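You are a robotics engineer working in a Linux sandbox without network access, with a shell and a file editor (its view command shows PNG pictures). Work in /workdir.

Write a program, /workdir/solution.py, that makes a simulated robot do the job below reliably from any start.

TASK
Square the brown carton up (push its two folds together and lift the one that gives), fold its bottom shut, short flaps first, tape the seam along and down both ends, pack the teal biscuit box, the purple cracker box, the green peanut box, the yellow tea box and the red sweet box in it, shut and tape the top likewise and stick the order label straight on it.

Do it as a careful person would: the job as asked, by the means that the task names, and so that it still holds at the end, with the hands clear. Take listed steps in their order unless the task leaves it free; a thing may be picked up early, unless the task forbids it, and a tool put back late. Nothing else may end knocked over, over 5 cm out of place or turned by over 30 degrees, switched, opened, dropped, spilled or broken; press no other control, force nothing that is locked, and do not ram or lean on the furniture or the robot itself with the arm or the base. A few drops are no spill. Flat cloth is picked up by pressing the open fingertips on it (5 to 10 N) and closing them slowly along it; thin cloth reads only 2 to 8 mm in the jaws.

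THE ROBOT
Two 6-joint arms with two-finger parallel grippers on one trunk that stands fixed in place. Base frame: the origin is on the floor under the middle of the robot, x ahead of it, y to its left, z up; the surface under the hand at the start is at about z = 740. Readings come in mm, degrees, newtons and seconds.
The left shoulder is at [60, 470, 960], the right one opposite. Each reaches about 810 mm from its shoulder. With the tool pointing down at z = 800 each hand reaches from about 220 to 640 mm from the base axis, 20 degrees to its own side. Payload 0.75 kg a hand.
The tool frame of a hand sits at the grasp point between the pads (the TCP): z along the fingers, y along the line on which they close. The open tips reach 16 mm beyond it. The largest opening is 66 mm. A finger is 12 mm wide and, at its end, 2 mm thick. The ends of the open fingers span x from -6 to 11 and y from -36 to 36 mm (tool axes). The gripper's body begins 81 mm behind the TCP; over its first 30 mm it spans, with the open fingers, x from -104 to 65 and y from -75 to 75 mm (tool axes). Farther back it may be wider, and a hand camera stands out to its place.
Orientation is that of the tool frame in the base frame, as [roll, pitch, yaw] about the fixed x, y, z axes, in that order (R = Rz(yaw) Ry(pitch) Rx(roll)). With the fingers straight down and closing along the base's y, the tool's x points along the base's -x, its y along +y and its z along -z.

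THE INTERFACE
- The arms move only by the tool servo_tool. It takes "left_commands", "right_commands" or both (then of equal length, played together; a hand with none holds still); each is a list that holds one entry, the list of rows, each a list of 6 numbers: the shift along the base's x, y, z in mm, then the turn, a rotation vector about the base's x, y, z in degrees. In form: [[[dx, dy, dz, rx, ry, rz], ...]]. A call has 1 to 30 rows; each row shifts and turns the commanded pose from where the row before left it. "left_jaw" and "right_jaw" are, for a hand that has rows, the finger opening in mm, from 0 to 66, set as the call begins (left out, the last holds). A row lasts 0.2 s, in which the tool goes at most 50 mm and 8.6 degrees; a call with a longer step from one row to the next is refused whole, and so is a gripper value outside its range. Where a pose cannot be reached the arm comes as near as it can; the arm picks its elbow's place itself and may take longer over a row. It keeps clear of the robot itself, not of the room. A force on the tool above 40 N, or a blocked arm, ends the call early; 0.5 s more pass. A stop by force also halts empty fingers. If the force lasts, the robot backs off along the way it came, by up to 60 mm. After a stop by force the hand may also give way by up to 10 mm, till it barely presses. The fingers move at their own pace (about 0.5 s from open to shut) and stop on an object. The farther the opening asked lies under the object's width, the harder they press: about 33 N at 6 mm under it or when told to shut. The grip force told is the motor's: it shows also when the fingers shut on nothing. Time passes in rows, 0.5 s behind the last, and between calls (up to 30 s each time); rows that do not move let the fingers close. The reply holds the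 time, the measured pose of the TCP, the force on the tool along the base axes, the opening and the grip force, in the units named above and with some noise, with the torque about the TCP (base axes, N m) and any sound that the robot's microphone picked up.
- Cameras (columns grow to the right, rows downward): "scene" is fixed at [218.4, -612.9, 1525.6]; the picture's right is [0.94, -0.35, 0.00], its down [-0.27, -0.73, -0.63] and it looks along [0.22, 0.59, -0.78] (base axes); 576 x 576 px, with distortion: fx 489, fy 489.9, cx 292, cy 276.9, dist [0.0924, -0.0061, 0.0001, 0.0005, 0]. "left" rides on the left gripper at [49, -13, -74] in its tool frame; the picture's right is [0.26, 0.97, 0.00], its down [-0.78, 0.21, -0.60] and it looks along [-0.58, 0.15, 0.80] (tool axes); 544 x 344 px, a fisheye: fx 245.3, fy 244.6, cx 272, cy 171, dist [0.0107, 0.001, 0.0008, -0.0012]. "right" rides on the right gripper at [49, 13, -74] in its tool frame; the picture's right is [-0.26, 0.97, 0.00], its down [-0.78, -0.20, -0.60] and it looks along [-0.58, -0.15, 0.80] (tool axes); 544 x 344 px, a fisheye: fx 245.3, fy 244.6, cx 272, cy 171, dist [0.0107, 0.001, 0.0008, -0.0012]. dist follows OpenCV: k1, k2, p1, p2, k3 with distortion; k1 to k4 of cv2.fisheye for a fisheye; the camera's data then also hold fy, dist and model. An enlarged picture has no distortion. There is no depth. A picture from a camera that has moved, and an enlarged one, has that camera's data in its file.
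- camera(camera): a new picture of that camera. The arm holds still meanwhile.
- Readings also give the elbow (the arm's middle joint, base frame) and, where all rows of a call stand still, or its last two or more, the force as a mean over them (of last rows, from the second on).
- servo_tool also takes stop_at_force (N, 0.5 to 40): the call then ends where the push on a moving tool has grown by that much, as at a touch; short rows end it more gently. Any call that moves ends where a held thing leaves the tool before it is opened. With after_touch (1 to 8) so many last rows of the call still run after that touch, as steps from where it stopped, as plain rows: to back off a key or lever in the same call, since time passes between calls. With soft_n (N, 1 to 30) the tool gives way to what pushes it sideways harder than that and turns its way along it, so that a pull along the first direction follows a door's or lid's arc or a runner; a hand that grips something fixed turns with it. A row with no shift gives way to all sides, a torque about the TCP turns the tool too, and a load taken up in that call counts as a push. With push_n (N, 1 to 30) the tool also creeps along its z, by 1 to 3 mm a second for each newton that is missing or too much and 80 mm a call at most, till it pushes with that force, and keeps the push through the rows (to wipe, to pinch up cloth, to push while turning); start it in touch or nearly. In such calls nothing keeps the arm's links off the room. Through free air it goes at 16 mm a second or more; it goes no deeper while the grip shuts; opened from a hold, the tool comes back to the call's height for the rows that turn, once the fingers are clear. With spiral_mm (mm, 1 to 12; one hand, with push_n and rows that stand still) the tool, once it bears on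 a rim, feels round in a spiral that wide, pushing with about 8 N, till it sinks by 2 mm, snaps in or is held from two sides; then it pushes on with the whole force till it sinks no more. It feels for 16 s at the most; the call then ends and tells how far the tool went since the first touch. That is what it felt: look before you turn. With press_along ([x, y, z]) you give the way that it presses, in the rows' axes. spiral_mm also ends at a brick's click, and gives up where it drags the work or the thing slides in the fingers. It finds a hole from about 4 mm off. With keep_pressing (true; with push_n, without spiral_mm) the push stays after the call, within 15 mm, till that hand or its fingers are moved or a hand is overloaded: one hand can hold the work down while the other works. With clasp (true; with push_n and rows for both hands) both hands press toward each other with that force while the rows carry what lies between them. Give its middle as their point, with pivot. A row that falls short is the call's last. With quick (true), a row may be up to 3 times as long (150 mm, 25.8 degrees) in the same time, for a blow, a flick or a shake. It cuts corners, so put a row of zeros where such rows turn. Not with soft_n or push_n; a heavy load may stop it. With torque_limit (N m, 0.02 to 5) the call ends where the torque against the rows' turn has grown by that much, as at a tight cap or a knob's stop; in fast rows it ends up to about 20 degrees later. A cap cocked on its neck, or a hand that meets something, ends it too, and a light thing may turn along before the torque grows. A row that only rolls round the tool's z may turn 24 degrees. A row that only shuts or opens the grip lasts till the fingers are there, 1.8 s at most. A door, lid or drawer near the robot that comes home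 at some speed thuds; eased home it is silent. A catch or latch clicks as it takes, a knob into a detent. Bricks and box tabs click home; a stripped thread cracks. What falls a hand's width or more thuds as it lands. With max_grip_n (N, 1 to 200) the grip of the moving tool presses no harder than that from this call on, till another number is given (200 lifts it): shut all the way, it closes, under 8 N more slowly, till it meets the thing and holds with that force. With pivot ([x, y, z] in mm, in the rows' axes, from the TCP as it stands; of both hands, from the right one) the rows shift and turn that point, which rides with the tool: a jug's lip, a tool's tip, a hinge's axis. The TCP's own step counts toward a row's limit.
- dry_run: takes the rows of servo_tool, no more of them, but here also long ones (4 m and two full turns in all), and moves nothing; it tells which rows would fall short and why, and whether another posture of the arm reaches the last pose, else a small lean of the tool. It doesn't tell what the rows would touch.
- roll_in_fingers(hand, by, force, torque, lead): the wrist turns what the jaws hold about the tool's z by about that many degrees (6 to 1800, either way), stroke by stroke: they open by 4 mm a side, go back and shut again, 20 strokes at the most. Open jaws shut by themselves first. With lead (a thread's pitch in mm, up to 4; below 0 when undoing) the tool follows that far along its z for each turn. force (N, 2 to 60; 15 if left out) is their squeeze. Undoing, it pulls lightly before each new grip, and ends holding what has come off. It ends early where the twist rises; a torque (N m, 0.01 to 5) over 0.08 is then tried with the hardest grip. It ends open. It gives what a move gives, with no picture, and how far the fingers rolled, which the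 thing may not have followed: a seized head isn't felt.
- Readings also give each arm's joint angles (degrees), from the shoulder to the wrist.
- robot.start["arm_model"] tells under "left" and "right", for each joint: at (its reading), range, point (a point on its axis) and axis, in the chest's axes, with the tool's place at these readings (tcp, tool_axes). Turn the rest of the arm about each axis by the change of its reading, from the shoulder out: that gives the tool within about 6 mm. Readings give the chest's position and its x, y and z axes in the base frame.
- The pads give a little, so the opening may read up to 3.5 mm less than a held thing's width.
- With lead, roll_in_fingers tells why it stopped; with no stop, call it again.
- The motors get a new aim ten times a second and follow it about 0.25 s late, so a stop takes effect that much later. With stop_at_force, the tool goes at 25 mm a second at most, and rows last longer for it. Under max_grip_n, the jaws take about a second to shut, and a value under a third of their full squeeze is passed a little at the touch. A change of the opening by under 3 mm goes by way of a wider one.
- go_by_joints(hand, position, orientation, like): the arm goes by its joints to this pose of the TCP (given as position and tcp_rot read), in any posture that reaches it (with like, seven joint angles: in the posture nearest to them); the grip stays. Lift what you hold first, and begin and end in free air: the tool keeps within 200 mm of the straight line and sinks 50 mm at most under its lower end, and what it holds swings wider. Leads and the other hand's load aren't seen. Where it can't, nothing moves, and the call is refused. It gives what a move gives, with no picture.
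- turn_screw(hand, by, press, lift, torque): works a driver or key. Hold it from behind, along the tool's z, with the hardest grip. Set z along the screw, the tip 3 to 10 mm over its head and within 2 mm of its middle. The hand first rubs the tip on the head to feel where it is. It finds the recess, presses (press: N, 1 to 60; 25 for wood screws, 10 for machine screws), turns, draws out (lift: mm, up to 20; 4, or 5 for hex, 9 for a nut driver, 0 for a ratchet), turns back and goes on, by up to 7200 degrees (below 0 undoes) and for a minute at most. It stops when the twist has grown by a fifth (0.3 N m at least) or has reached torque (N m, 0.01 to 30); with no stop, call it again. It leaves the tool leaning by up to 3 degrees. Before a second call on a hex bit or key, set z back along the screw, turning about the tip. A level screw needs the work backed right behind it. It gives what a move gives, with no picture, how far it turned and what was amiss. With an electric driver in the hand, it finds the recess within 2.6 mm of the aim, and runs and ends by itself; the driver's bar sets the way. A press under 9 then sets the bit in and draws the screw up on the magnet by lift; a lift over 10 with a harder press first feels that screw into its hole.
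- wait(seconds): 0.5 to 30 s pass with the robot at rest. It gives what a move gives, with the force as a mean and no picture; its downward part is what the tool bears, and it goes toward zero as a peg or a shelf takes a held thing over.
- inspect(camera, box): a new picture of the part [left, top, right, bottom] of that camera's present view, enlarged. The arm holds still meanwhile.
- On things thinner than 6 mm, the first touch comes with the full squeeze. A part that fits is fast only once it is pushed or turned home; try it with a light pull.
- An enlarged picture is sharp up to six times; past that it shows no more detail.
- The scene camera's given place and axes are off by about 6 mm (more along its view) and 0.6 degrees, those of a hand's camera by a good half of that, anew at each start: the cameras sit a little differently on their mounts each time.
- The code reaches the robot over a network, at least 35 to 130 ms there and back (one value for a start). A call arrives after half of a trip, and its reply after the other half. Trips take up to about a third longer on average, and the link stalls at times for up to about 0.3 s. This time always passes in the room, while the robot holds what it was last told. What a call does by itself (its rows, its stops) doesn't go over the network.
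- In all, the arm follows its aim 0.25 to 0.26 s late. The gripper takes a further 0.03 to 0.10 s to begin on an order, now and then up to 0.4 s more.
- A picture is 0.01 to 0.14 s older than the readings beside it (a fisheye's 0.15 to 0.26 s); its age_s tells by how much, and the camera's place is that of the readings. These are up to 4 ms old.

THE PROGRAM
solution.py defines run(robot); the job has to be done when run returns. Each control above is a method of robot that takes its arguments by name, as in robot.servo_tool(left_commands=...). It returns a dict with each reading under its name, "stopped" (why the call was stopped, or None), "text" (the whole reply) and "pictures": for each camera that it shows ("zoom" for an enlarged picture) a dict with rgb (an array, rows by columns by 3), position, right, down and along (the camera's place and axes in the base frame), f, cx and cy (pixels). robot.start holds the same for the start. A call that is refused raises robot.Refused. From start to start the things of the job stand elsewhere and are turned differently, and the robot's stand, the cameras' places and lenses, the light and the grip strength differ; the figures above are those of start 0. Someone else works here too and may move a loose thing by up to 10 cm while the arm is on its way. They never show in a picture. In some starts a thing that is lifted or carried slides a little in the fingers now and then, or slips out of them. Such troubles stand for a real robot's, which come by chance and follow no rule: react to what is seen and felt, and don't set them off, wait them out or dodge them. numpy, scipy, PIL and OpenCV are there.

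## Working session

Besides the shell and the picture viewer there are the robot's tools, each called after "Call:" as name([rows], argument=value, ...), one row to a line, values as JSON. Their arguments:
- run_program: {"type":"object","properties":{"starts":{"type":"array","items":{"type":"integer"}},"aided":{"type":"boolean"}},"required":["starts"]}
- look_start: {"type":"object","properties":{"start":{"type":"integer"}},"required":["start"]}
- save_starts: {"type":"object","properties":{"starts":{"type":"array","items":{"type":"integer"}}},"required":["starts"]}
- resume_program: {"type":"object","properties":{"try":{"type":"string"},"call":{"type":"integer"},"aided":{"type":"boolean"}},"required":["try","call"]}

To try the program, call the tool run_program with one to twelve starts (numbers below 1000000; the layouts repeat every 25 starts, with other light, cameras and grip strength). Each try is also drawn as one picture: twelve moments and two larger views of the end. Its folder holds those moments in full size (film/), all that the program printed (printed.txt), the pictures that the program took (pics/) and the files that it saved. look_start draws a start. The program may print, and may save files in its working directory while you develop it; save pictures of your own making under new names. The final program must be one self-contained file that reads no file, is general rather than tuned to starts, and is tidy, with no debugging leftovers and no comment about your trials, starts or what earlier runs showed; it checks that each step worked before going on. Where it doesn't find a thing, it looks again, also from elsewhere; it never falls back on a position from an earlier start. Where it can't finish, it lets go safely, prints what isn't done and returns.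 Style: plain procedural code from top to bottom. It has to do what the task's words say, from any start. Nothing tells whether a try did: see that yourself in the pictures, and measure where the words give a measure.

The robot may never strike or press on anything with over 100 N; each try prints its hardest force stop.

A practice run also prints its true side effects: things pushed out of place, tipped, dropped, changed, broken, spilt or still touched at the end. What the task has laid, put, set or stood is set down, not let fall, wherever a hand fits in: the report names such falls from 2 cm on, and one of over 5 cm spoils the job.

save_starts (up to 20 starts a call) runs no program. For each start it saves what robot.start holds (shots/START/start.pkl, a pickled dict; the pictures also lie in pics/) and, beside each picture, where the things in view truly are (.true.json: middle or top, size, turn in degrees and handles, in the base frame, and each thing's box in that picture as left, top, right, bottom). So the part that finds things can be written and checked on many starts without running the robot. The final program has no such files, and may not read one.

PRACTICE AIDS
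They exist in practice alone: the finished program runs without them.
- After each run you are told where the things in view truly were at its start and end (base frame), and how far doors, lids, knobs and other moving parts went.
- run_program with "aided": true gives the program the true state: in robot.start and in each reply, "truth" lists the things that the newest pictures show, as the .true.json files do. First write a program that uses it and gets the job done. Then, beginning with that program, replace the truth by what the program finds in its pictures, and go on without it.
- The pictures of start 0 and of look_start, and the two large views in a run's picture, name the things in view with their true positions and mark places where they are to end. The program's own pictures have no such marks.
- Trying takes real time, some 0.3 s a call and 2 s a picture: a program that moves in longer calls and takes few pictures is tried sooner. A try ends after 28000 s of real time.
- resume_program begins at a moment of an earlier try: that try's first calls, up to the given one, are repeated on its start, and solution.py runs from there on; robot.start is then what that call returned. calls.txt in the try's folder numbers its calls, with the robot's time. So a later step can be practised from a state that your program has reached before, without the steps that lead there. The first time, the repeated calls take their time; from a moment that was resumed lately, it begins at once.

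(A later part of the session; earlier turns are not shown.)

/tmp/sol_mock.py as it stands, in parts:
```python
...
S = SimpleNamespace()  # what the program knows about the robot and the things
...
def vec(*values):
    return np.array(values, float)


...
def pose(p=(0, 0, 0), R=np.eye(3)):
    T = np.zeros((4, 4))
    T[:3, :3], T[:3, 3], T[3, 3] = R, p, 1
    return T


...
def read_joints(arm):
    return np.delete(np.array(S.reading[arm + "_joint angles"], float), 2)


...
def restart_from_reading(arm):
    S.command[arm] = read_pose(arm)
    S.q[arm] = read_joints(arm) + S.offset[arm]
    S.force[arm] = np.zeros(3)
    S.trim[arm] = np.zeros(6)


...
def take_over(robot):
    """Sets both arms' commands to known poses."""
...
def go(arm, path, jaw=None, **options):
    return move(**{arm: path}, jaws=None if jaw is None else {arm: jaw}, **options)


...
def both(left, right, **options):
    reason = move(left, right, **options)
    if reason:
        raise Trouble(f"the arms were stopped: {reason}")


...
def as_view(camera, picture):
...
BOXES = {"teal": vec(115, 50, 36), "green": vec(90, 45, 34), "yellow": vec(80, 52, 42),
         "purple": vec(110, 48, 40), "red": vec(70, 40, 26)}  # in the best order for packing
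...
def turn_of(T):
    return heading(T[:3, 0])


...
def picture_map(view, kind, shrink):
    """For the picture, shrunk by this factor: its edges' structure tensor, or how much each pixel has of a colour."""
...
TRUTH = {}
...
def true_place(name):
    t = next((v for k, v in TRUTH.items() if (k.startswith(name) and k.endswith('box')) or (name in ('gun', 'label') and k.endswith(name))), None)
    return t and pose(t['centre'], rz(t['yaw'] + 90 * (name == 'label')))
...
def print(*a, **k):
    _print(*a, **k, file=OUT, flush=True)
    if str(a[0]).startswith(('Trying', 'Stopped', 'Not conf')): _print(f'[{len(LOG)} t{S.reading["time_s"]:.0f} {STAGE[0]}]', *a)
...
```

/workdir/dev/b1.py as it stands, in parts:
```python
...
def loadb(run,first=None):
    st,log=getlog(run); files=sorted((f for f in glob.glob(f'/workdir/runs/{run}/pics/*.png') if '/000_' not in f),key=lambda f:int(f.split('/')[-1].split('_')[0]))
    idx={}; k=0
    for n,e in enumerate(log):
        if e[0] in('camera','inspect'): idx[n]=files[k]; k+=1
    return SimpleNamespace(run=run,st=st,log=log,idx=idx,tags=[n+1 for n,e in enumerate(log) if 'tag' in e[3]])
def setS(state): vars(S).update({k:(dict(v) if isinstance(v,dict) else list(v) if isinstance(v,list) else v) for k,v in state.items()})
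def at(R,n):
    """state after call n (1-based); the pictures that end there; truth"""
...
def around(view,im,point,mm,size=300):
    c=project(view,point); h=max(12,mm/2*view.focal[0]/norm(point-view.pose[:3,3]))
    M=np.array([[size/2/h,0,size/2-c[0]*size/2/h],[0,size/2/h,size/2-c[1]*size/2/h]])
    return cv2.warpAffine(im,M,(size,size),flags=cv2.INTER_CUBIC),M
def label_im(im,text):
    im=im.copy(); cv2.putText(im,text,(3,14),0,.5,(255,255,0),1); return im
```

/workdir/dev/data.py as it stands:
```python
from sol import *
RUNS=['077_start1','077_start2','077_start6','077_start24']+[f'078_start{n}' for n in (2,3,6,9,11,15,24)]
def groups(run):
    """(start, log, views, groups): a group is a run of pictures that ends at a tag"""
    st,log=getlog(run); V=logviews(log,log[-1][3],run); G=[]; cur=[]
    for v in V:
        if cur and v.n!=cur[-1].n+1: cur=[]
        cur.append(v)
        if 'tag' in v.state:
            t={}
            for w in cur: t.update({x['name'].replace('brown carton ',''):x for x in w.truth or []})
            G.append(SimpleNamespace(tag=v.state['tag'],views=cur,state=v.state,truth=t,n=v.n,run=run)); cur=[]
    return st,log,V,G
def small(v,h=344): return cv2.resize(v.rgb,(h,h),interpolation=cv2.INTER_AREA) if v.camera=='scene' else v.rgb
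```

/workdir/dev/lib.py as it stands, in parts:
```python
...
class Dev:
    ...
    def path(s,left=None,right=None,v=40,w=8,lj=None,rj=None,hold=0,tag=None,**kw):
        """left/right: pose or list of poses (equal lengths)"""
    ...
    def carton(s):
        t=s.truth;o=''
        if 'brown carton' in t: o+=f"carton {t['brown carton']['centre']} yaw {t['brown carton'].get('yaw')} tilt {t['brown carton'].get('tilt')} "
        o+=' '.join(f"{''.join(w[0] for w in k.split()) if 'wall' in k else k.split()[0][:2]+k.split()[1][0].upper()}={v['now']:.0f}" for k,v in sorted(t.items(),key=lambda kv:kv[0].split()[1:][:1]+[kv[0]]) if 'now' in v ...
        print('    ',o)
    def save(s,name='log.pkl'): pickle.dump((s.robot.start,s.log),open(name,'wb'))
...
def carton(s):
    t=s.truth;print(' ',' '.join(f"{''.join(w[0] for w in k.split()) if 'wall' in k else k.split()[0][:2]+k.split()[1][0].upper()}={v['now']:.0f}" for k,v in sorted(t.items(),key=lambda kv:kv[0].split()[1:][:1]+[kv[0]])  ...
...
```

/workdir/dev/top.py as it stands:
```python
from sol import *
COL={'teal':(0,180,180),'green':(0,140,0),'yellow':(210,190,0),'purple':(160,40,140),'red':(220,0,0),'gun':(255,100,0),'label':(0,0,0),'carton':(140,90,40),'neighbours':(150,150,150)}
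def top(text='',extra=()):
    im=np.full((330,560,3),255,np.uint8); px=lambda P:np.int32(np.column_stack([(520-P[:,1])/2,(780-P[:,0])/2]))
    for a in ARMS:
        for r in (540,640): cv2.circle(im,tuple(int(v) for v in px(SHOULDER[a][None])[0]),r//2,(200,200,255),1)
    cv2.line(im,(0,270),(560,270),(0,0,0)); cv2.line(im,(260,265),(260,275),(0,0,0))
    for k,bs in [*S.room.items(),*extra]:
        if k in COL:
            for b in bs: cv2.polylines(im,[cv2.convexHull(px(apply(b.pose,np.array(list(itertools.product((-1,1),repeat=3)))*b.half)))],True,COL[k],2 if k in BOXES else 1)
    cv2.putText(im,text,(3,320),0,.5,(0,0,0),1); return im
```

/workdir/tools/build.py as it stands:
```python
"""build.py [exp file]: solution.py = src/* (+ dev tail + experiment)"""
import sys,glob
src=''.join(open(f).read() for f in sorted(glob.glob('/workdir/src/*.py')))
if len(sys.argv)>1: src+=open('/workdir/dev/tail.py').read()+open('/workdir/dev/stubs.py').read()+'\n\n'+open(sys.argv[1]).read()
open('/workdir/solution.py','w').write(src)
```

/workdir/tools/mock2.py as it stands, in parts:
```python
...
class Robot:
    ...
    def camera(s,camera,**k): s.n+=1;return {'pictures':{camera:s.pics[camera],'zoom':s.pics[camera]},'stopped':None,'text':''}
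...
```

View /workdir/view/m.png

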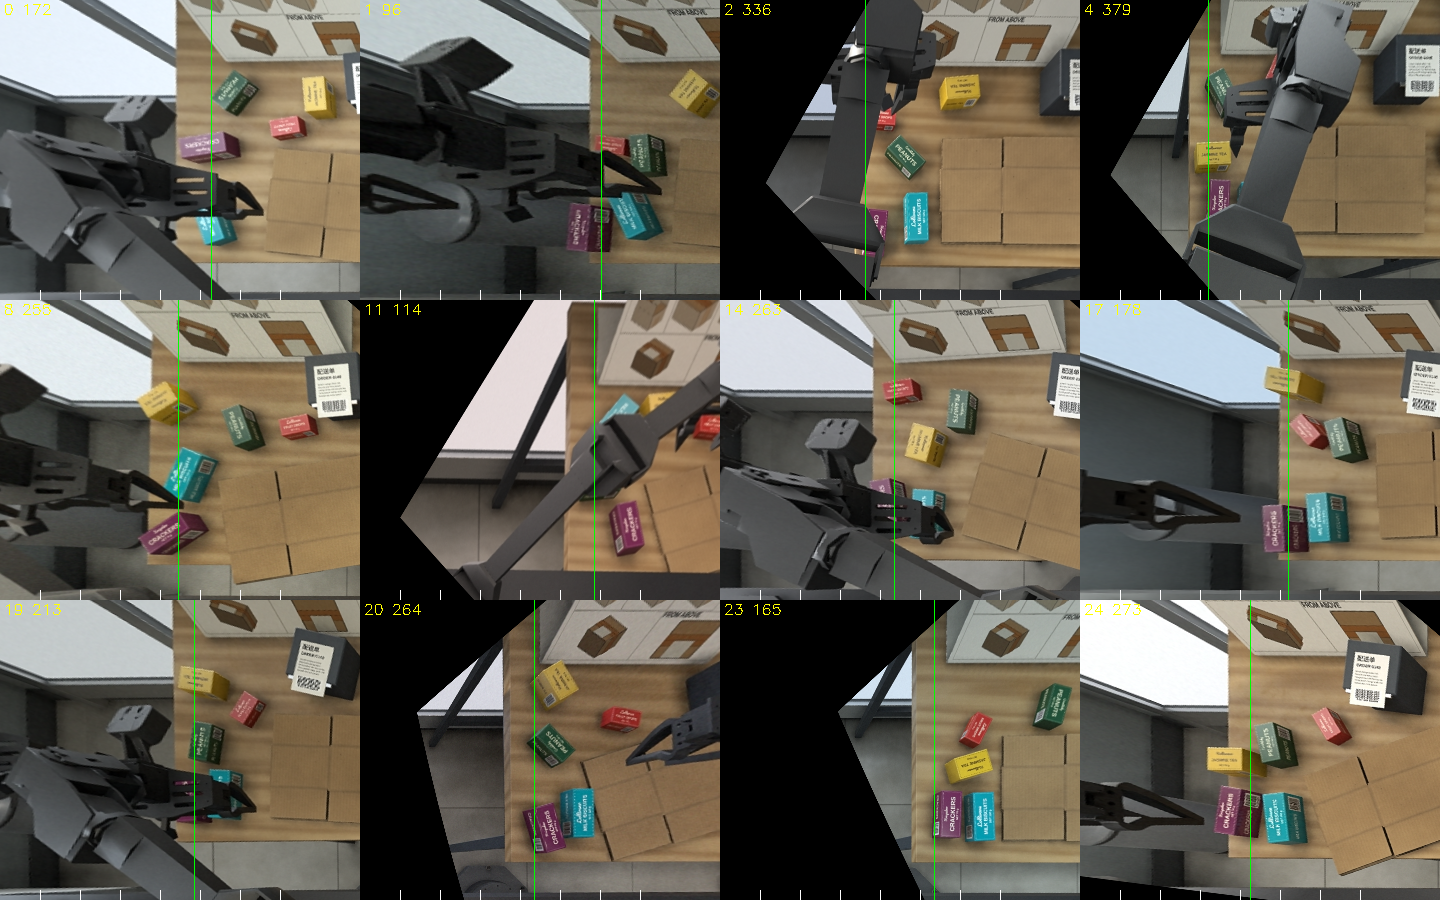

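```bash
cd /workdir; for r in 146 130; do echo "--- $r"; grep -nE "^== (turn_over|pack_box|pick_box|put_box|pull_nearer|slide|best_place)|Trying|   ->" runs/081_start$r/marks.txt | cut -c1-120 | awk 'NR>8' | head -64; done
```

```text
--- 146
155:== pick_box ['left', 'yellow'] call 299 t 576 cpu 123
166:== pack_box [] call 336 t 619 cpu 126
167:== pick_box ['left', 'purple'] call 336 t 619 cpu 126
178:== pack_box [] call 367 t 656 cpu 129
179:== pull_nearer ['green'] call 367 t 656 cpu 129
180:== pull_nearer ['red'] call 367 t 656 cpu 129
185:   -> pulled to [588.6 198.9] 0
186:== pull_nearer ['green'] call 381 t 674 cpu 131
187:== pick_box ['left', 'red'] call 381 t 674 cpu 131
201:== pack_box [] call 414 t 716 cpu 134
202:== pull_nearer ['green'] call 414 t 716 cpu 134
203:== best_place [] call 414 t 716 cpu 134
204:Trying again: there is no good place for the carton.
206:== pack_box [] call 416 t 725 cpu 140
207:== pull_nearer ['green'] call 416 t 725 cpu 141
208:== best_place [] call 416 t 725 cpu 141
209:Trying again: there is no good place for the carton.
211:== pack_box [] call 418 t 733 cpu 147
212:== pull_nearer ['green'] call 418 t 733 cpu 147
213:== best_place [] call 418 t 733 cpu 147
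214:Trying again: there is no good place for the carton.
216:== pack_box [] call 420 t 741 cpu 154
217:== pull_nearer ['green'] call 420 t 741 cpu 154
218:== best_place [] call 420 t 741 cpu 154
219:Trying again: there is no good place for the carton.
221:== pack_box [] call 422 t 749 cpu 160
222:== pull_nearer ['green'] call 422 t 749 cpu 160
223:== best_place [] call 422 t 749 cpu 160
224:Trying again: there is no good place for the carton.
226:== pack_box [] call 424 t 757 cpu 167
227:== pull_nearer ['green'] call 424 t 757 cpu 167
228:== best_place [] call 424 t 757 cpu 167
229:Trying again: there is no good place for the carton.
231:== pack_box [] call 426 t 766 cpu 174
232:== pull_nearer ['green'] call 426 t 766 cpu 174
233:== best_place [] call 426 t 766 cpu 174
234:Trying again: there is no good place for the carton.
236:== pack_box [] call 428 t 774 cpu 180
237:== pull_nearer ['green'] call 428 t 774 cpu 180
238:== best_place [] call 428 t 774 cpu 180
239:Trying again: there is no good place for the carton.
241:== pack_box [] call 430 t 782 cpu 187
242:== pull_nearer ['green'] call 430 t 782 cpu 187
243:== best_place [] call 430 t 782 cpu 187
244:Trying again: there is no good place for the carton.
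246:== pack_box [] call 432 t 790 cpu 193
247:== pull_nearer ['green'] call 432 t 790 cpu 193
248:== best_place [] call 432 t 790 cpu 193
249:Trying again: there is no good place for the carton.
251:== pack_box [] call 434 t 798 cpu 200
252:== pull_nearer ['green'] call 434 t 798 cpu 200
253:== best_place [] call 434 t 798 cpu 200
254:Trying again: there is no good place for the carton.
256:== pack_box [] call 436 t 806 cpu 206
257:== pull_nearer ['green'] call 436 t 806 cpu 206
258:== best_place [] call 436 t 806 cpu 206
259:Trying again: there is no good place for the carton.
261:== pack_box [] call 438 t 814 cpu 212
262:== pull_nearer ['green'] call 438 t 814 cpu 213
263:== best_place [] call 438 t 814 cpu 213
264:Trying again: there is no good place for the carton.
266:== pack_box [] call 440 t 823 cpu 219
267:== pull_nearer ['green'] call 440 t 823 cpu 219
268:== best_place [] call 440 t 823 cpu 219
--- 130
133:== pick_box ['left', 'yellow'] call 271 t 557 cpu 98
136:Trying again: the left hand cannot get at the yellow box.
138:== pack_box [] call 280 t 575 cpu 99
139:== pull_nearer ['teal'] call 280 t 575 cpu 100
146:   -> pulled to [347.7 160.2] 5
147:== pull_nearer ['teal'] call 297 t 602 cpu 104
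152:   -> pulled to [367.2 196.5] 6
153:== pick_box ['left', 'teal'] call 311 t 621 cpu 106
165:== pack_box [] call 337 t 655 cpu 109
166:== pull_nearer ['green'] call 337 t 655 cpu 109
171:   -> pulled to [557.8 166.9] 46
172:== pull_nearer ['green'] call 352 t 675 cpu 111
173:== pull_nearer ['yellow'] call 352 t 675 cpu 111
178:   -> pulled to [547.9 319. ] 93
179:== pull_nearer ['green'] call 364 t 692 cpu 113
180:== pull_nearer ['red'] call 364 t 692 cpu 113
181:== best_place [] call 364 t 692 cpu 116
182:   -> [415.  50.] 115
183:== slide_carton [] call 364 t 692 cpu 436
188:== pick_box ['left', 'yellow'] call 387 t 765 cpu 438
200:== pack_box [] call 412 t 801 cpu 440
201:== pull_nearer ['green'] call 412 t 801 cpu 441
202:== pull_nearer ['red'] call 412 t 801 cpu 441
203:== best_place [] call 412 t 801 cpu 442
204:Trying again: there is no good place for the carton.
206:== pack_box [] call 417 t 842 cpu 765
207:== pull_nearer ['green'] call 417 t 842 cpu 765
208:== pull_nearer ['red'] call 417 t 842 cpu 765
209:== best_place [] call 417 t 842 cpu 767
210:Trying again: there is no good place for the carton.
212:== pack_box [] call 419 t 874 cpu 1119
213:== pull_nearer ['green'] call 419 t 874 cpu 1119
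214:== pull_nearer ['red'] call 419 t 874 cpu 1119
215:== best_place [] call 419 t 874 cpu 1121
216:Trying again: there is no good place for the carton.
218:== pack_box [] call 421 t 906 cpu 1482
219:== pull_nearer ['green'] call 421 t 906 cpu 1483
220:== pull_nearer ['red'] call 421 t 906 cpu 1483
221:== best_place [] call 421 t 906 cpu 1484
222:Trying again: there is no good place for the carton.
224:== pack_box [] call 423 t 937 cpu 1821
225:== pull_nearer ['green'] call 423 t 937 cpu 1821
226:== pull_nearer ['red'] call 423 t 937 cpu 1822
227:== best_place [] call 423 t 937 cpu 1823
228:Trying again: there is no good place for the carton.
230:== pack_box [] call 425 t 969 cpu 2157
231:== pull_nearer ['green'] call 425 t 969 cpu 2157
232:== pull_nearer ['red'] call 425 t 969 cpu 2157
233:== best_place [] call 425 t 969 cpu 2158
234:Trying again: there is no good place for the carton.
236:== pack_box [] call 427 t 1001 cpu 2490
237:== pull_nearer ['green'] call 427 t 1001 cpu 2490
238:== pull_nearer ['red'] call 427 t 1001 cpu 2490
239:== best_place [] call 427 t 1001 cpu 2492
240:Trying again: there is no good place for the carton.
242:== pack_box [] call 429 t 1032 cpu 2814
243:== pull_nearer ['green'] call 429 t 1032 cpu 2814
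244:== pull_nearer ['red'] call 429 t 1032 cpu 2814
245:== best_place [] call 429 t 1032 cpu 2815
246:Trying again: there is no good place for the carton.
248:== pack_box [] call 431 t 1064 cpu 3134
249:== pull_nearer ['green'] call 431 t 1064 cpu 3134
250:== pull_nearer ['red'] call 431 t 1064 cpu 3135
251:== best_place [] call 431 t 1064 cpu 3136
```

```bash
cd /workdir; cat > /tmp/dead.py <<'E'
import sys; sys.path.insert(0,'/workdir/dev')
from b1 import *
from top import top
import pickle
ims=[]; states={}
for run,ns in (('146',(336,367,414)),('130',(280,337,364,412))):
    R=loadb('081_start'+run)
    for n in ns:
        setS(R.log[n-1][3]); S.reading=next(R.log[k][2] for k in range(n-1,0,-1) if 'left_position' in R.log[k][2]); S.random=np.random.default_rng(0)
        states[run,n]={k:v for k,v in vars(S).items() if k not in('robot','scene')}
        ims.append(top(f'{run} {n} lm {S.leftmost:.0f}'))
        print(run,n,{k:(S.place[k][:2,3].round(),round(turn_of(S.place[k]))) for k in BOXES if k in S.room},S.carton.pose[:2,3].round(),round(turn_of(S.carton.pose)))
pickle.dump(states,open('/workdir/dev/dead.pkl','wb'))
ims+=[ims[0]*0]*2
Image.fromarray(np.vstack([np.hstack(ims[i:i+3]) for i in (0,3,6)])).save('/workdir/view/m.png')
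E
timeout 300 python3 /tmp/dead.py
```

```text
146 336 {'green': (array([ 629., -701.]), 106), 'purple': (array([364., 301.]), -3), 'red': (array([666., 106.]), 2)} [378. -13.] 78
146 367 {'green': (array([ 629., -701.]), 106), 'red': (array([666., 106.]), 2)} [378. -16.] 78
146 414 {'green': (array([ 629., -701.]), 106)} [378. -12.] 78
130 280 {'teal': (array([392., 160.]), 6), 'green': (array([646.,  78.]), 47), 'yellow': (array([651., 251.]), 87), 'red': (array([528., 207.]), -118)} [368.  -9.] 90
130 337 {'green': (array([646.,  78.]), 47), 'yellow': (array([651., 251.]), 87), 'red': (array([528., 207.]), -118)} [370. -12.] 88
130 364 {'green': (array([558., 167.]), 46), 'yellow': (array([549., 319.]), 90), 'red': (array([528., 207.]), -118)} [372. -20.] 88
130 412 {'green': (array([558., 167.]), 46), 'red': (array([528., 207.]), -118)} [414.  46.] 112
```

View /workdir/view/m.png

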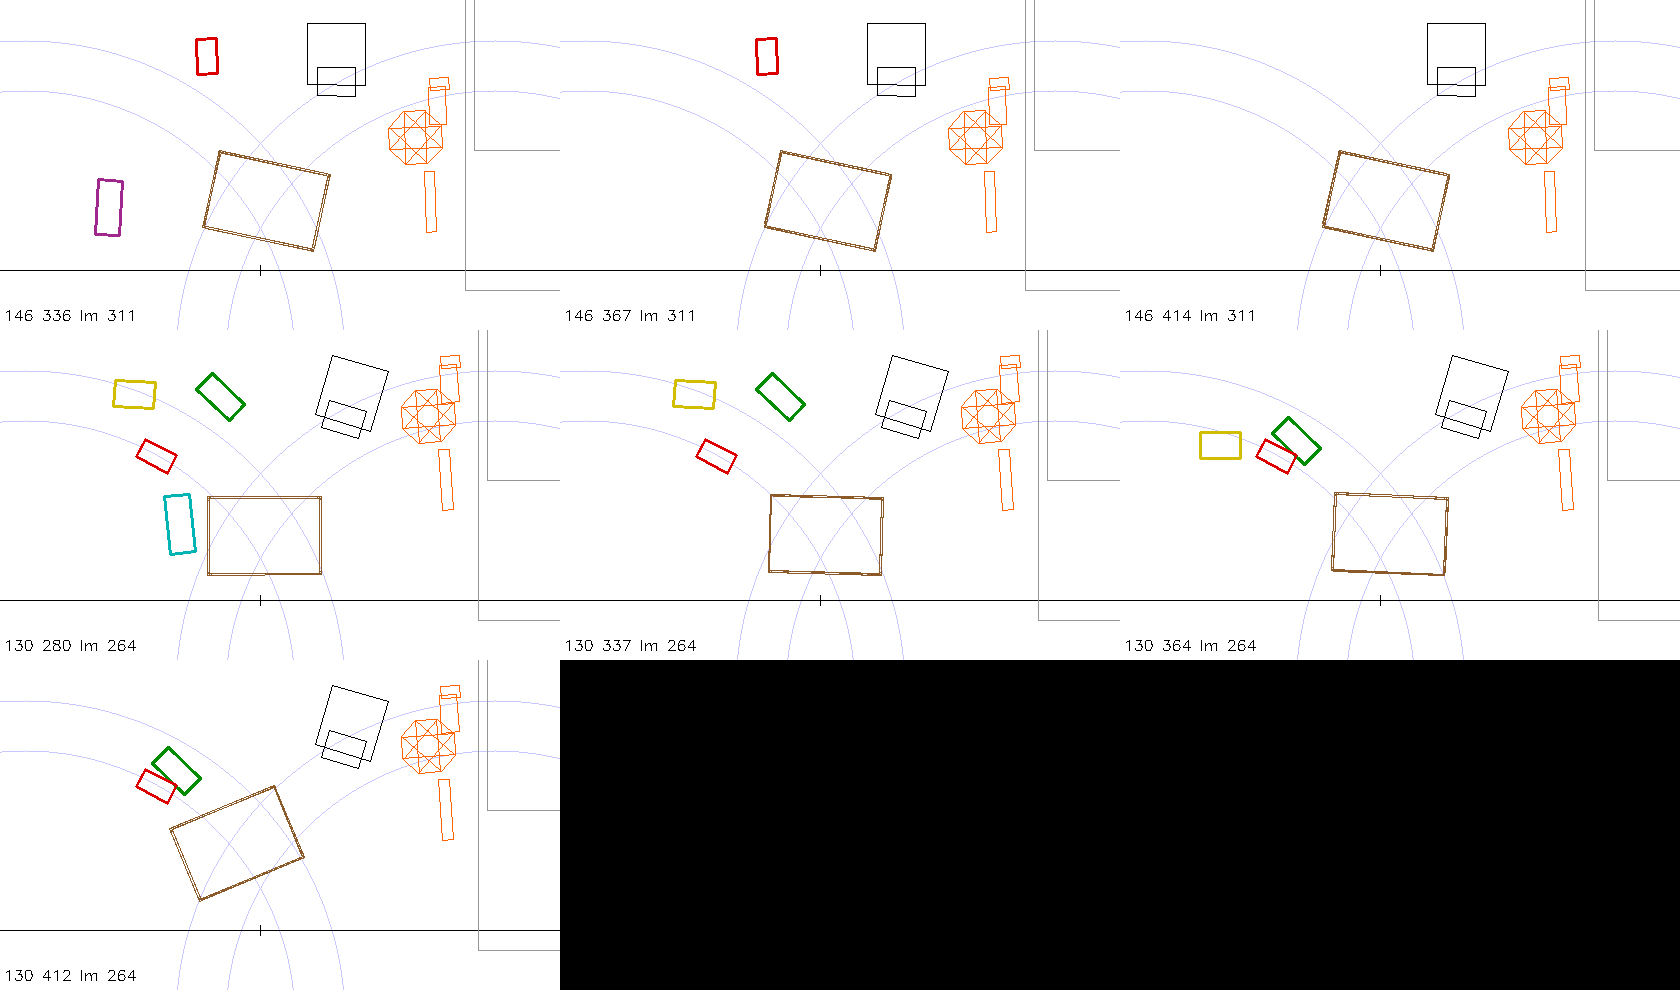

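```bash
cd /workdir; grep -n "> green" runs/081_start146/marks.txt | cut -c1-170; grep -n "> green" runs/081_start138/marks.txt | cut -c1-170 | head -14; grep -n "> red\|> yellow" runs/081_start139/marks.txt | cut -c1-170 | head -20; sed -n 190,246p src/20_calib.py
```

```text
6:  <27> green lrlr ok [317, 310, 225] 0.25/4.0 0.80/3.5 0.01/3.5 [ 637. -696.] h90 moved 137,-566,90 err -31,-916,33.2 2.9s
14:  <27> green lrlr ok [276, 316, 159] 0.13/3.9 0.85/3.3 0.00/3.3 [ 629. -701.] h106 moved -9,-4,16 err -39,-921,49.1 0.8s
6:  <27> green lrlr ok [284, 212, -11] 0.49/5.1 0.46/4.4 0.10/4.4 [634.  84.] h-109 moved 134,214,-109 err 3,-11,-3.0 3.5s
14:  <27> green lrlr ok [358, 232, -36] 0.57/5.0 0.47/4.3 0.06/4.3 [635.  86.] h-111 moved 1,1,-2 err 4,-9,-5.0 0.8s
184:  <373> green sl NO [45, 19, 16] 0.69/0.9 0.24/0.7 0.09/0.7 [635.  86.] h-111 moved 0,0,0 err 4,-9,-5.0 0.7s
187:  <379> green s NO [32, 26, 13] 0.67/0.7 0.24/0.6 0.12/0.6 [635.  86.] h-111 moved 0,0,0 err 4,-9,-5.0 0.5s
189:  <384> green ls NO [4, 2, 3] 0.83/0.2 0.00/0.0 0.00/0.0 [635.  86.] h-111 moved 0,0,0 err 4,-9,-5.0 1.2s
191:  <389> green rs NO [3, 4, 3] 0.73/0.2 0.00/0.0 1.00/0.0 [635.  86.] h-111 moved 0,0,0 err 4,-9,-5.0 1.3s
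193:  <394> green ls NO [0, 2, 3] 0.82/0.1 0.00/0.0 0.00/0.0 [635.  86.] h-111 moved 0,0,0 err 4,-9,-5.0 1.2s
195:  <399> green rs NO [1, 2, 0] 0.63/0.1 0.00/0.0 1.00/0.0 [635.  86.] h-111 moved 0,0,0 err 4,-9,-5.0 1.4s
198:  <402> green s NO [32, 26, 13] 0.66/0.7 0.24/0.6 0.12/0.6 [635.  86.] h-111 moved 0,0,0 err 4,-9,-5.0 0.5s
200:  <407> green ls NO [4, 2, 3] 0.65/0.3 0.00/0.2 0.00/0.2 [635.  86.] h-111 moved 0,0,0 err 4,-9,-5.0 1.4s
202:  <412> green rs NO [3, 1, 3] 0.82/0.1 0.00/0.0 0.00/0.0 [635.  86.] h-111 moved 0,0,0 err 4,-9,-5.0 1.2s
204:  <417> green ls NO [0, 2, 3] 0.82/0.1 0.00/0.0 0.00/0.0 [635.  86.] h-111 moved 0,0,0 err 4,-9,-5.0 1.3s
206:  <422> green rs NO [4, 2, 0] 0.68/0.3 0.00/0.2 0.00/0.2 [635.  86.] h-111 moved 0,0,0 err 4,-9,-5.0 1.1s
209:  <425> green s NO [32, 26, 14] 0.67/0.7 0.24/0.6 0.12/0.6 [635.  86.] h-111 moved 0,0,0 err 4,-9,-5.0 0.5s
7:  <27> yellow lrlr ok [740, 602, 346] 0.62/5.4 0.90/4.5 0.20/4.5 [530. 172.] h-17 moved 30,302,-17 err 10,5,-2.7 2.9s
9:  <27> red lrlr ok [494, 330, 153] 0.59/5.6 0.86/4.8 0.06/4.8 [664. 238.] h-80 moved 164,368,-80 err 12,4,-0.4 2.5s
15:  <27> yellow lrlr ok [779, 549, 363] 0.68/5.4 0.93/4.3 0.19/4.3 [530. 172.] h-14 moved 0,0,3 err 10,5,0.4 0.9s
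17:  <27> red lrlr ok [544, 302, 98] 0.63/5.6 0.89/4.8 0.04/4.8 [663. 239.] h-80 moved -1,1,0 err 10,5,-0.4 0.8s
168:  <336> red sl ok [104, 50, 21] 0.70/1.0 0.89/0.9 0.02/0.9 [663. 239.] h-79 moved -1,-0,1 err 10,5,0.8 0.6s
171:  <346> red sl NO [2, 3, 22] 0.70/0.9 0.00/0.6 0.00/0.6 [640. 357.] h-79 moved 0,0,0 err -27,-221,62.8 0.6s
173:  <351> red ls ok [63, 62, 55] 0.53/0.8 0.98/0.6 0.00/0.6 [ 220. -292.] h-87 moved -420,-649,-7 err -447,-870,55.4 1.0s
220:  <462> yellow sl ok [170, 115, 69] 0.79/1.0 0.93/0.8 0.10/0.8 [529. 171.] h-15 moved -1,-1,-1 err 9,4,-0.6 0.7s
def survey(middle):
    """Pictures of the table, whose things lie round this y, from both hands in very different postures."""
    views, turn = [], vec(np.clip(-middle / 10, -5, 25), 0, 0, 0, 0, 0)
    for q in SURVEY:
        both(q + turn, q - turn, speed=45, turn=8, jaws=dict.fromkeys(ARMS, 66), hold=1)
        views += [look(arm) for arm in ARMS]
    both(*S.parking.values(), speed=45, turn=8)
    S.scene = look("scene")
    return views + [S.scene]


def close_up(point, size):
    """An enlarged picture from the fixed camera of a place that is this wide."""
    half = min(size / 2 * S.scene.focal[0] / norm(point - S.scene.pose[:3, 3]), 287)
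    u, v = np.clip(project(S.scene, point), half, 576 - half)
    box = [int(u - half), int(v - half), int(u + half), int(v + half)]
    return as_view("scene", call("inspect", camera="scene", box=box)["pictures"]["zoom"])


def views_of(point, size):
    """New pictures from those cameras that have the place in sight. The hands' cameras lag."""
    views = [close_up(point, size)]
    for arm in ARMS:
        x, y, z = apply(inverse(where(arm)), point) - (49, 0, -74)
        if norm((x, y, z)) < 520 and unit((x, y, z)) @ (-0.58, -0.15 * MIRROR[arm], 0.8) > 0.55:
            call("wait", seconds=0.5)
            views.append(look(arm))
    return views


def viewing_options(arm, point, normal):
    """Poses in which the hand's camera has a free view of a point on a surface that faces this way."""
    options, camera, things = [], vec(49, 13 * MIRROR[arm], -74), [b for blocks in S.room.values() for b in blocks]
    for towards, tilt, roll, distance in itertools.product(range(-180, 180, 30), (10, 30, 50), (0, 180), (210, 290)):
        R = aim(towards, tilt, roll)
        sight = R @ unit((-0.42, -0.11 * MIRROR[arm], 0.9))
        if -sight @ normal > 0.45 and not hidden(point - sight * distance, point[None], things, 25)[0]:
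            options.append(option([tip(point - sight * distance, R, camera)], 25 * (1 + sight @ normal) + distance / 40))
    return options


def idle_arms():
    return [arm for arm in ARMS if not S.load[arm].name and not S.force[arm].any()]


def peer(point, normal):
    """Pictures of the point from nearby: one, from the idle hand that gets the best view of it, or none."""
    ranked = [(best.score, arm, best.first) for arm in idle_arms()
              if (best := choose(arm, viewing_options(arm, point, normal), 66, least=14))]
    if not ranked:
        return []
    _, arm, q = max(ranked)
    travel(arm, q, 66)
    call("wait", seconds=0.5)
    view = look(arm)
    park(arm)
    return [view]
```

```bash
cd /workdir; cat > /tmp/gr.py <<'E'
import sys; sys.path.insert(0,'/workdir/dev')
from b1 import *
rows=[]
for run,n,pick in (('146',27,(0,1,2,3,6,8,14)),('138',27,(0,1,2,3,6,8,14)),('138',373,(0,1)),('138',384,(0,1))):
    R=loadb('081_start'+run); V=at(R,n) if n!=27 else None
    if n==27:
        V=[]
        for m in range(27):
            if R.log[m][0]=='camera':
                name,kw,r,st=R.log[m]; setS(st); pic=dict(r['pictures'][kw['camera']]); pic['rgb']=np.array(Image.open(R.idx[m]).convert('RGB'))
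                setS({k:v for k,v in R.log[27][3].items() if k in('offset','mount','scene_error','gains')}); V.append(as_view(kw['camera'],pic))
                for x in r.get('truth') or []: TRUTH[x['name']]=x
        V=V[1:]
    T=true_place('green') or None if False else true_place('green')
    a=[];b=[]
    for k in pick:
        if k>=len(V): continue
        v=V[k]; im,M=around(v,np.uint8(np.clip(v.rgb*S.gains[v.camera],0,255)),T[:3,3],200,170); a.append(label_im(im,f'{run} {n} {v.camera[0]}{k}'))
        g=picture_map(v,'green',1); b.append(np.dstack([np.uint8(np.clip(around(v,g,T[:3,3],200,170)[0],0,1)*255)]*3))
    while len(a)<7: a.append(a[0]*0); b.append(a[0]*0)
    rows.append(np.vstack([np.hstack(a),np.hstack(b)]))
rows[2][:,340:680]=rows[3][:,:340]
Image.fromarray(np.vstack(rows[:3])).save('/workdir/view/m.png')
E
timeout 300 python3 /tmp/gr.py
```

```text
(no output)
```

View /workdir/view/m.png

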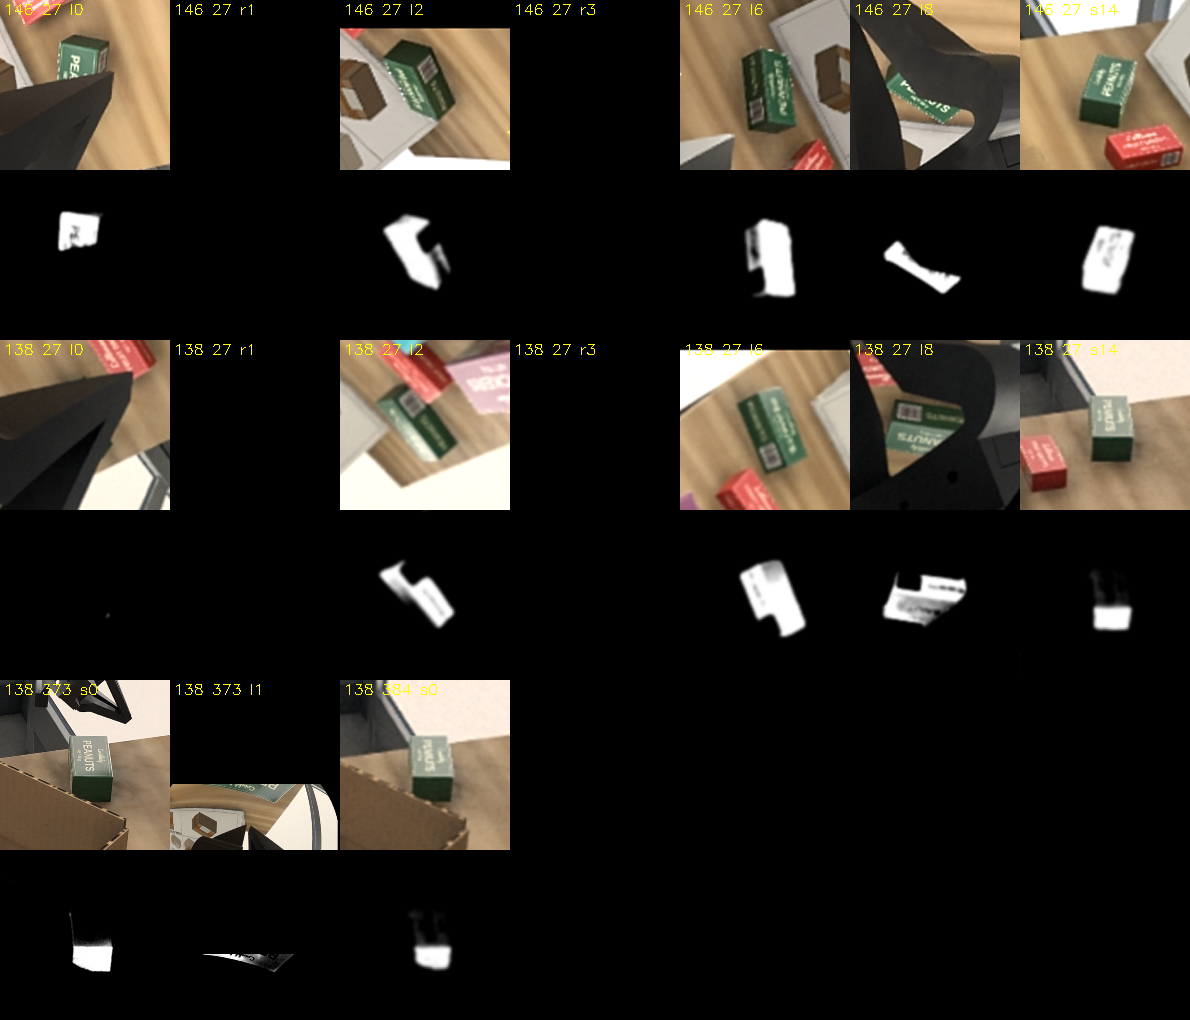

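```bash
cd /workdir; for r in 141 145 149 132; do echo "--- $r"; grep -B1 "Trying again: the carton is not" runs/081_start$r/marks.txt | grep "> carton" | cut -c1-200 | head -5; done; echo; grep -h "Trying" runs/08*_start1*/marks.txt runs/079_start1*/marks.txt | sed 's/[0-9.]\+/N/g' | cut -c1-110 | sort | uniq -c | sort -rn | head -30; cat dev/ctest.py | head -40
```

```text
--- 141
  <434> carton slr ok [41, 76, 85] 0.52/0.5 0.90/0.4 [352.  86.] h93 legs 0 [0, 0, 0, 0] moved -19,98,7 err -18,98,6.8 TRUE h87 legs 0 [1, 0, 0, 0] 0.9s
  <459> carton slr ok [40, 74, 85] 0.52/0.5 0.89/0.3 [351.  89.] h93 legs 0 [0, 0, 0, 0] moved -20,101,7 err -20,101,6.9 TRUE h87 legs 0 [1, 0, 0, 0] 0.9s
  <484> carton slr ok [42, 73, 83] 0.49/0.5 0.94/0.4 [351. 101.] h93 legs 0 [0, 0, 0, 0] moved -20,112,7 err -20,112,6.7 TRUE h87 legs 0 [1, 0, 0, 0] 0.9s
  <509> carton slr ok [41, 75, 84] 0.52/0.5 0.90/0.3 [351.  86.] h93 legs 0 [0, 0, 0, 0] moved -20,98,7 err -20,98,6.9 TRUE h87 legs 0 [1, 0, 0, 0] 1.0s
  <534> carton slr ok [41, 75, 85] 0.52/0.5 0.92/0.3 [352.  87.] h93 legs 0 [0, 0, 0, 0] moved -19,98,7 err -18,98,6.5 TRUE h87 legs 0 [1, 0, 0, 0] 0.9s
--- 145
  <434> carton slr ok [54, 62, 68] 0.41/0.8 0.81/0.6 [356. -15.] h101 legs 0 [0, 0, 0, 0] moved -21,-2,13 err -26,-2,13.6 TRUE h88 legs 0 [0, 0, 0, 1] 0.9s
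  <858> carton sl ok [30, 59, 70] 0.53/0.4 0.95/0.3 [ 345. -131.] h145 legs 0 [90, 90, 90, 90] moved -57,-86,-2 err -63,-84,-1.6 TRUE h146 legs 0 [91, 90, 90, 90] 0.7s
  <881> carton sl ok [31, 67, 72] 0.48/0.6 0.95/0.3 [433.   2.] h146 legs 0 [90, 90, 90, 90] moved 31,47,-1 err 25,49,-0.5 TRUE h146 legs 0 [91, 90, 90, 90] 0.8s
  <904> carton sl ok [29, 62, 69] 0.46/0.6 0.95/0.3 [433.   2.] h146 legs 0 [90, 90, 90, 90] moved 32,47,-1 err 25,49,-0.4 TRUE h146 legs 0 [91, 90, 90, 90] 0.8s
--- 149
  <517> carton slr ok [123, 120, 133] 0.44/1.1 0.94/0.8 [395. -36.] h150 legs 0 [90, 90, 0, 0] moved -2,-8,6 err 2,-9,4.7 TRUE h145 legs 0 [92, 85, 0, 0] 0.9s
--- 132
  <190> carton sl ok [26, 43, 44] 0.37/0.6 0.91/0.3 [ 396. -102.] h143 legs 74 [90, 90, 90, 90] moved -3,2,7 err -0,1,-0.9 TRUE h144 legs 74 [93, 92, 90, 90] 0.8s

     40 Trying again: the carton was not foundN
     39 Trying again: there is no good place for the cartonN
     36 Trying again: the carton is not where it wasN
     16 Trying again: the yellow box is not where it wasN
     15 Trying again: the right arm was stopped: stopped in row N (right hand): the force on the tool passed its limit
     12 Trying again: the yellow box was not foundN
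     11 Trying again: the hands cannot get at the carton's foldsN
     11 Trying again: the green box was not foundN
     11 Trying again: the green box is not where it wasN
     10 Trying again: the robot refused: it found no way there; nothing movedN
      5 Trying again: the red box is not where it wasN
      5 Trying again: the fingers missed the yellow boxN
      4 Trying again: the arms were stopped: out of reachN
      3 Trying again: the tape does not hold the flapsN
      3 Trying again: the left hand cannot get at the long flapsN
      3 Trying again: the left arm finds no clear wayN
      3 Trying again: the fingers missed the red boxN
      2 Trying again: the left hand cannot get at the yellow boxN
      2 Trying again: the fingers missed the teal boxN
      1 Trying again: the teal box slipped in the fingersN
      1 Trying again: the teal box is not where it wasN
      1 Trying again: the right hand cannot get at the teal boxN
      1 Trying again: the right arm was stopped: stopped in row N (right hand): the held thing left the tool; the comm
      1 Trying again: the right arm was stopped: out of reachN
      1 Trying again: the right arm does not reachN
      1 Trying again: the left hand cannot get at the cartonN
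      1 Trying again: the left arm was stopped: stopped in row N (left hand): the force on the tool passed its limit a
      1 Trying again: the carton is still bottom upN
      1 Trying again: the arms were stopped: stopped in row N (right hand): the force on the tool passed its limit at 
import sys; sys.path.insert(0,'/workdir/dev')
from b1 import *
import collections
D=pickle.load(open(f'/workdir/dev/{sys.argv[1]}.pkl','rb'))[int(sys.argv[2])::int(sys.argv[3])]
rng=np.random.default_rng(0); C=collections.Counter()
def nominal(c):
    if c.legs is None: return changed(c,angle=2 if c.angle<8 else 90 if c.angle>80 else c.angle)
    f=[0 if a<20 else 90 if a>72 else (45 if k<2 else SPRUNG_BACK) for k,a in enumerate(c.flaps)]
    return changed(c,flaps=f)
def alts(c):
    if c.legs is None: return [changed(c,angle=a) for a in (2,45,90) if abs(a-c.angle)>30]
    f=c.flaps
    if min(f[2:])>80: return [with_flaps(c,{NEAR:SPRUNG_BACK,FAR:SPRUNG_BACK})]
    if f[NEAR]>0 and f[FAR]>0: return [changed(c,flaps=[90]*4)]
    if f[NEAR]>0: return [with_flaps(c,{NEAR:0})]
    if f[LEFT_END]>0: return [with_flaps(c,{LEFT_END:a}) for a in (0,45,90) if a!=f[LEFT_END]]
    if f[RIGHT_END]>0: return [with_flaps(c,{RIGHT_END:a}) for a in (0,45,90) if a!=f[RIGHT_END]]
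    return [with_flaps(c,{RIGHT_END:90})]+([changed(c,legs=LEGS,flaps=[90]*4)] if c.legs==0 else [])
def same(a,b): return a.legs==b.legs and (abs(a.angle-b.angle)<16 if a.legs is None else a.flaps==b.flaps)
def off(a,b): return norm((a.pose-b.pose)[:2,3])
for d in D:
    setS(d['state']); c=nominal(d['true']); 
    V=[v for v in d['views'] if distances(v.pose[None,:3,3],stacked(carton_blocks(c))).min()>70]
    if not V: continue
    si=sights_of(V,'carton'); tag=f"{d['run'][-3:]}:{d['n']} {''.join(v.camera[0] for v in V)} {c.legs} {c.angle if c.legs is None else c.flaps}"
    A=alts(c)
    S.carton=changed(c,pose=shifted(c.pose,(*rng.normal(0,4,2),0))); f=likeliest_carton(si,S.carton.pose,NEARBY,A); C['n']+=1
    seen=f.score>10 and f.parts[0][0]>0.26 and f.parts[1][0]>0.7
    if not seen: C['unseen']+=1; print('unseen',tag,round(f.score),np.round(f.parts[0],2),np.round(f.parts[1],2))
    elif not same(f.carton,c): C['falsestate']+=1; print('FALSE STATE',tag,vars(changed(f.carton,pose=None)))
    elif off(f.carton,c)>14: C['falseplace']+=1; print('FALSE PLACE',tag,round(off(f.carton,c)))
    a=rng.uniform(0,360); r=rng.uniform(35,100); S.carton=changed(c,pose=shifted(c.pose,(r*cos(a),r*sin(a),0)))
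    f=likeliest_carton(si,S.carton.pose,NEARBY,[])
    if seen and off(f.carton,c)>14: C['missedmove']+=1; print('missed move',tag,round(r),round(off(f.carton,c)),round(f.score),np.round(f.parts[0],2))
    S.carton=A[0]; f=likeliest_carton(si,S.carton.pose,NEARBY,[c]+A[1:])
    if seen and not same(f.carton,c): C['missedstate']+=1; pass
print(C)
```

```bash
cd /workdir; grep -n "look_again\|close_in\|find(\|spot(" src/*.py | grep -v "def " | cut -c1-170; cat src/60_flaps.py
```

```text
src/35_find.py:135:    seen = spot(name, views_near(name), NEARBY, True)
src/35_find.py:140:        seen = spot(name, views_near(name) + peer(top_of(name), UP), NEARBY, True)
src/35_find.py:141:    if not (seen or any(spot(name, peer(at, UP) + [look("scene")], ANYWHERE, True) for at in places)):
src/35_find.py:166:    if not spot(name, views) and any(in_sight(sight, surface(S.room[name])).mean() > 0.4 for sight in sights_of(views, name)):
src/35_find.py:178:    correction = look_again(name, 36)
src/35_find.py:201:    S.middle = S.place["label"][1, 3] + 145 if spot("label", [S.scene], ANYWHERE) else TABLE_MIDDLE[1]
src/35_find.py:206:    missing = [name for name in S.place if not spot(name, views, ANYWHERE)]
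src/35_find.py:209:    if not spot("carton", [S.scene]):
src/35_find.py:214:        if name in missing or not spot(name, views, (28, 28)):
src/35_find.py:215:            find(name)
src/40_square.py:125:    _, starts, ends, aways = look_again("carton") @ np.array(ways).swapaxes(0, 1)
src/40_square.py:172:    correction = look_again("carton")
src/40_square.py:253:    best = close_in("right", "carton", standing_options(S.carton, place), 50, "the bottom flap")
src/60_flaps.py:29:    *way, astride, low, squeeze = close_in("right", "carton", short_flap_options(S.carton, side), 66, "a short flap").way
src/60_flaps.py:63:    way = close_in("right", "carton", long_flap_options(S.carton, side), 36, "a long flap").way
src/60_flaps.py:85:    way = close_in("left", "carton", holding_options(S.carton), 62, "the long flaps").way
src/70_tape.py:59:    T = close_in("right", "gun", gun_options(S.place["gun"]), 50).way[-1]
src/70_tape.py:118:    look_again("carton")
src/75_flip.py:49:    step, shares = difference(poses[0], look_again("carton") @ poses[0]), np.r_[1, np.linspace(1, 0, len(poses)), 0]
src/75_flip.py:64:    find("carton")
src/80_pack.py:34:    best = close_in(arm, name, options, jaw_for(name))
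src/80_pack.py:158:    _, press, end, away = close_in(arm, name, [option(best.way)], 4).way
src/80_pack.py:169:    find(name)
src/80_pack.py:224:    _, inside, down = close_in(arm, "carton", [option(way)], opening(arm), least=-2).way
src/80_pack.py:243:    spot("carton", views)
src/85_label.py:39:    best = close_in("right", "label", peeling_options(S.place["label"]), 24)
src/85_label.py:49:    if spot("label", views_near("label"), (14, 14)):
src/85_label.py:64:    _, ready, *arc, out, away = close_in("right", "carton", laying_options(S.carton, S.pinch_roll), 0, least=-5).way
src/90_run.py:32:        find(name)
src/90_run.py:50:        find("carton")
src/90_run.py:66:    find("carton")
src/90_run.py:72:            find("carton")
src/90_run.py:78:        find("carton")
src/90_run.py:84:    find("carton")
src/90_run.py:97:    find("carton")
src/90_run.py:109:    find("carton")
src/90_run.py:128:    find("carton")
src/90_run.py:143:    find("carton")


# ---------------------------------------------------------------- folding the flaps
# A finger presses a flap's edge straight down while it follows the edge's arc, so the light carton does not slide.

def edge_of(carton, side, angle, along, reach=FLAP):
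    return apply(flap_frame(carton, side, angle), (CARD / 2, along, reach))


def short_flap_way(carton, side, tilt, across):
    """One of the open fingers leans over the flap's edge and pushes it shut; then the two go down astride its hinge."""
    sign, way = (1 if side == LEFT_END else -1), []
    for angle in (0, 6, 12, 22, 35, 50, 65, 80, 95):
        R = carton.pose[:3, :3] @ ry(-sign * np.interp(angle, (50, 95), (30, 0))) @ aim(-90, tilt)
        back = 18 if angle <= 50 else 0
        face = vec(2.5, -sign * (35 + 0.42 * back), 16 - back)
        way.append(tip(edge_of(carton, side, angle, sign * across, FLAP if back else 57), R, face))
    for u, below in ((90, 12), (92, 35), (101, 35)):
        way.append(carton.pose @ tip(vec(sign * u, across, carton.legs + SIDES[side][2] - below), aim(-90, tilt)))
    return [shifted(way[0], UP * 45), shifted(way[0], UP * 10), *way]


def short_flap_options(carton, side):
    return [option(short_flap_way(carton, side, tilt, across), abs(tilt - 24) / 4) for tilt, across in ((18, -20), (24, -30), (30, -40))]


def fold_short_flap(side):
    """The card springs back, so the flap is squeezed far past shut and held there for a while."""
    *way, astride, low, squeeze = close_in("right", "carton", short_flap_options(S.carton, side), 66, "a short flap").way
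    S.rivals = [with_flaps(S.carton, {side: angle}) for angle in (0, 45, 90)]
    run_way("right", way[1], speed=15)
    settle("right")
    run_way("right", [pressing(T, -UP * force) for T, force in zip(way[2:], (3, 7, 7, 7, 7, 6, 5, 4, 4))]
            + [pressing(astride, -UP * 5)], speed=8, turn=4)
    mark("astride")
    run_way("right", pressing(low, -UP * 5), 50, speed=8)
    mark("low")
    run_regardless("right", squeeze, 22, speed=4, hold=3, max_grip_n=15)
    mark("squeezed")
    call("wait", seconds=10)
    run_way("right", [low, astride], 50, speed=8, max_grip_n=200)
    run_way("right", [shifted(astride, UP * 50), shifted(astride, UP * 130)], 66, speed=20)
    note_carton(S.rivals.pop())
    mark("left")


def long_flap_way(carton, side, steepest, skew):
    """The undersides of the spread fingers lie across the flap's edge."""
    way = []
    for angle in (0, 5, 10, 20, 30, 40, 50, 60, 70, *((80, 86) if side == NEAR else (76,))):
        tilt = min(steepest, 134 - angle) if side == NEAR else 60
        edge = edge_of(carton, side, angle, 10 if side == NEAR else -10) - carton.pose[:3, 1] * CARD / 2 * (1 if side == NEAR else -1)
        way.append(tip(edge, carton.pose[:3, :3] @ aim(-90, tilt) @ rotation(unit((1, 0, 0.27)) * skew), vec(13.4, 0, -4)))
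    return [shifted(way[0], UP * 40), shifted(way[0], UP * 10), *way]


def long_flap_options(carton, side):
    return [option(long_flap_way(carton, side, tilt, skew), (84 - tilt) / 4 + abs(skew) / 5)
            for tilt in ((84, 73, 62) if side == NEAR else (84,)) for skew in (0, -12, 12, -22, 22)]


def fold_long_flap(side):
    way = close_in("right", "carton", long_flap_options(S.carton, side), 36, "a long flap").way
    S.rivals = [S.carton, with_flaps(S.carton, {side: SPRUNG_BACK})]
    run_way("right", way[1], speed=15)
    settle("right")
    run_way("right", [pressing(way[2], -UP * 3)] + [pressing(T, -UP * 8.5) for T in way[3:]], speed=8, turn=4)
    mark("long")
    if side == NEAR:
        call("wait", seconds=4)
        run_way("right", shifted(way[-2], UP * 110 + S.carton.pose[:3, 1] * 20))
    note_carton(with_flaps(S.carton, {NEAR: SPRUNG_BACK} if side == NEAR else {NEAR: 73, FAR: 80}))


def on_top(carton, u, v, above, towards, tilt):
    return carton.pose @ tip(vec(u, v, carton.legs + HEIGHT + above), aim(towards, tilt))


def holding_options(carton):
    """The left hand's spread fingertips on both long flaps, at the left end."""
    return [option([on_top(carton, 84, 0, above, 180, tilt) for above in (70, 32, 4, 0)], abs(tilt - 48) / 3) for tilt in (40, 48, 56)]


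def hold_flaps():
    way = close_in("left", "carton", holding_options(S.carton), 62, "the long flaps").way
    run_way("left", way[1])
    settle("left")
    run_way("left", [way[2], pressing(way[3], -UP * 18)], speed=10)
    run_way("right", [goal("right"), shifted(goal("right"), UP * 40 - S.carton.pose[:3, 0] * 20)], speed=15)
    note_carton(changed(S.carton, flaps=[90] * 4))
    mark("held")
```

```bash
cd /workdir; cat > exp/flip.py <<'E'
def run(robot):
    take_over(robot)
    both(*S.parking.values())
    rng = np.random.default_rng(1)
    base = vec(20, -10, 100, 0, 40, 0)
    for k in range(10):
        arm = 'right'
        q = base + vec(*rng.uniform(-10, 10, 3), rng.uniform(-120, 120), 0, rng.uniform(-120, 120))
        q[4] = 14 * np.sign(S.q[arm][4])
        mid = q.copy(); mid[4] *= 3
        r0 = go(arm, [mid, q])
        after = q * vec(1, 1, 1, 1, -1, 1) + (vec(*rng.uniform(-6, 6, 3), 0, 0, 0) if k >= 5 else 0)
        t0 = S.reading['time_s']
        r = go(arm, after, turn=(7, 3)[k % 2])
        print(k, r0, r, q.round(), (read_joints(arm) - after).round(), round(S.reading['time_s'] - t0, 1), S.reading['text'][:100].replace('\n', ' '))
        restart_from_reading(arm)
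        far = S.q[arm].copy(); far[4] *= 3; go(arm, far)
E
python3 tools/build.py exp/flip.py
```

```text
(no output)
```

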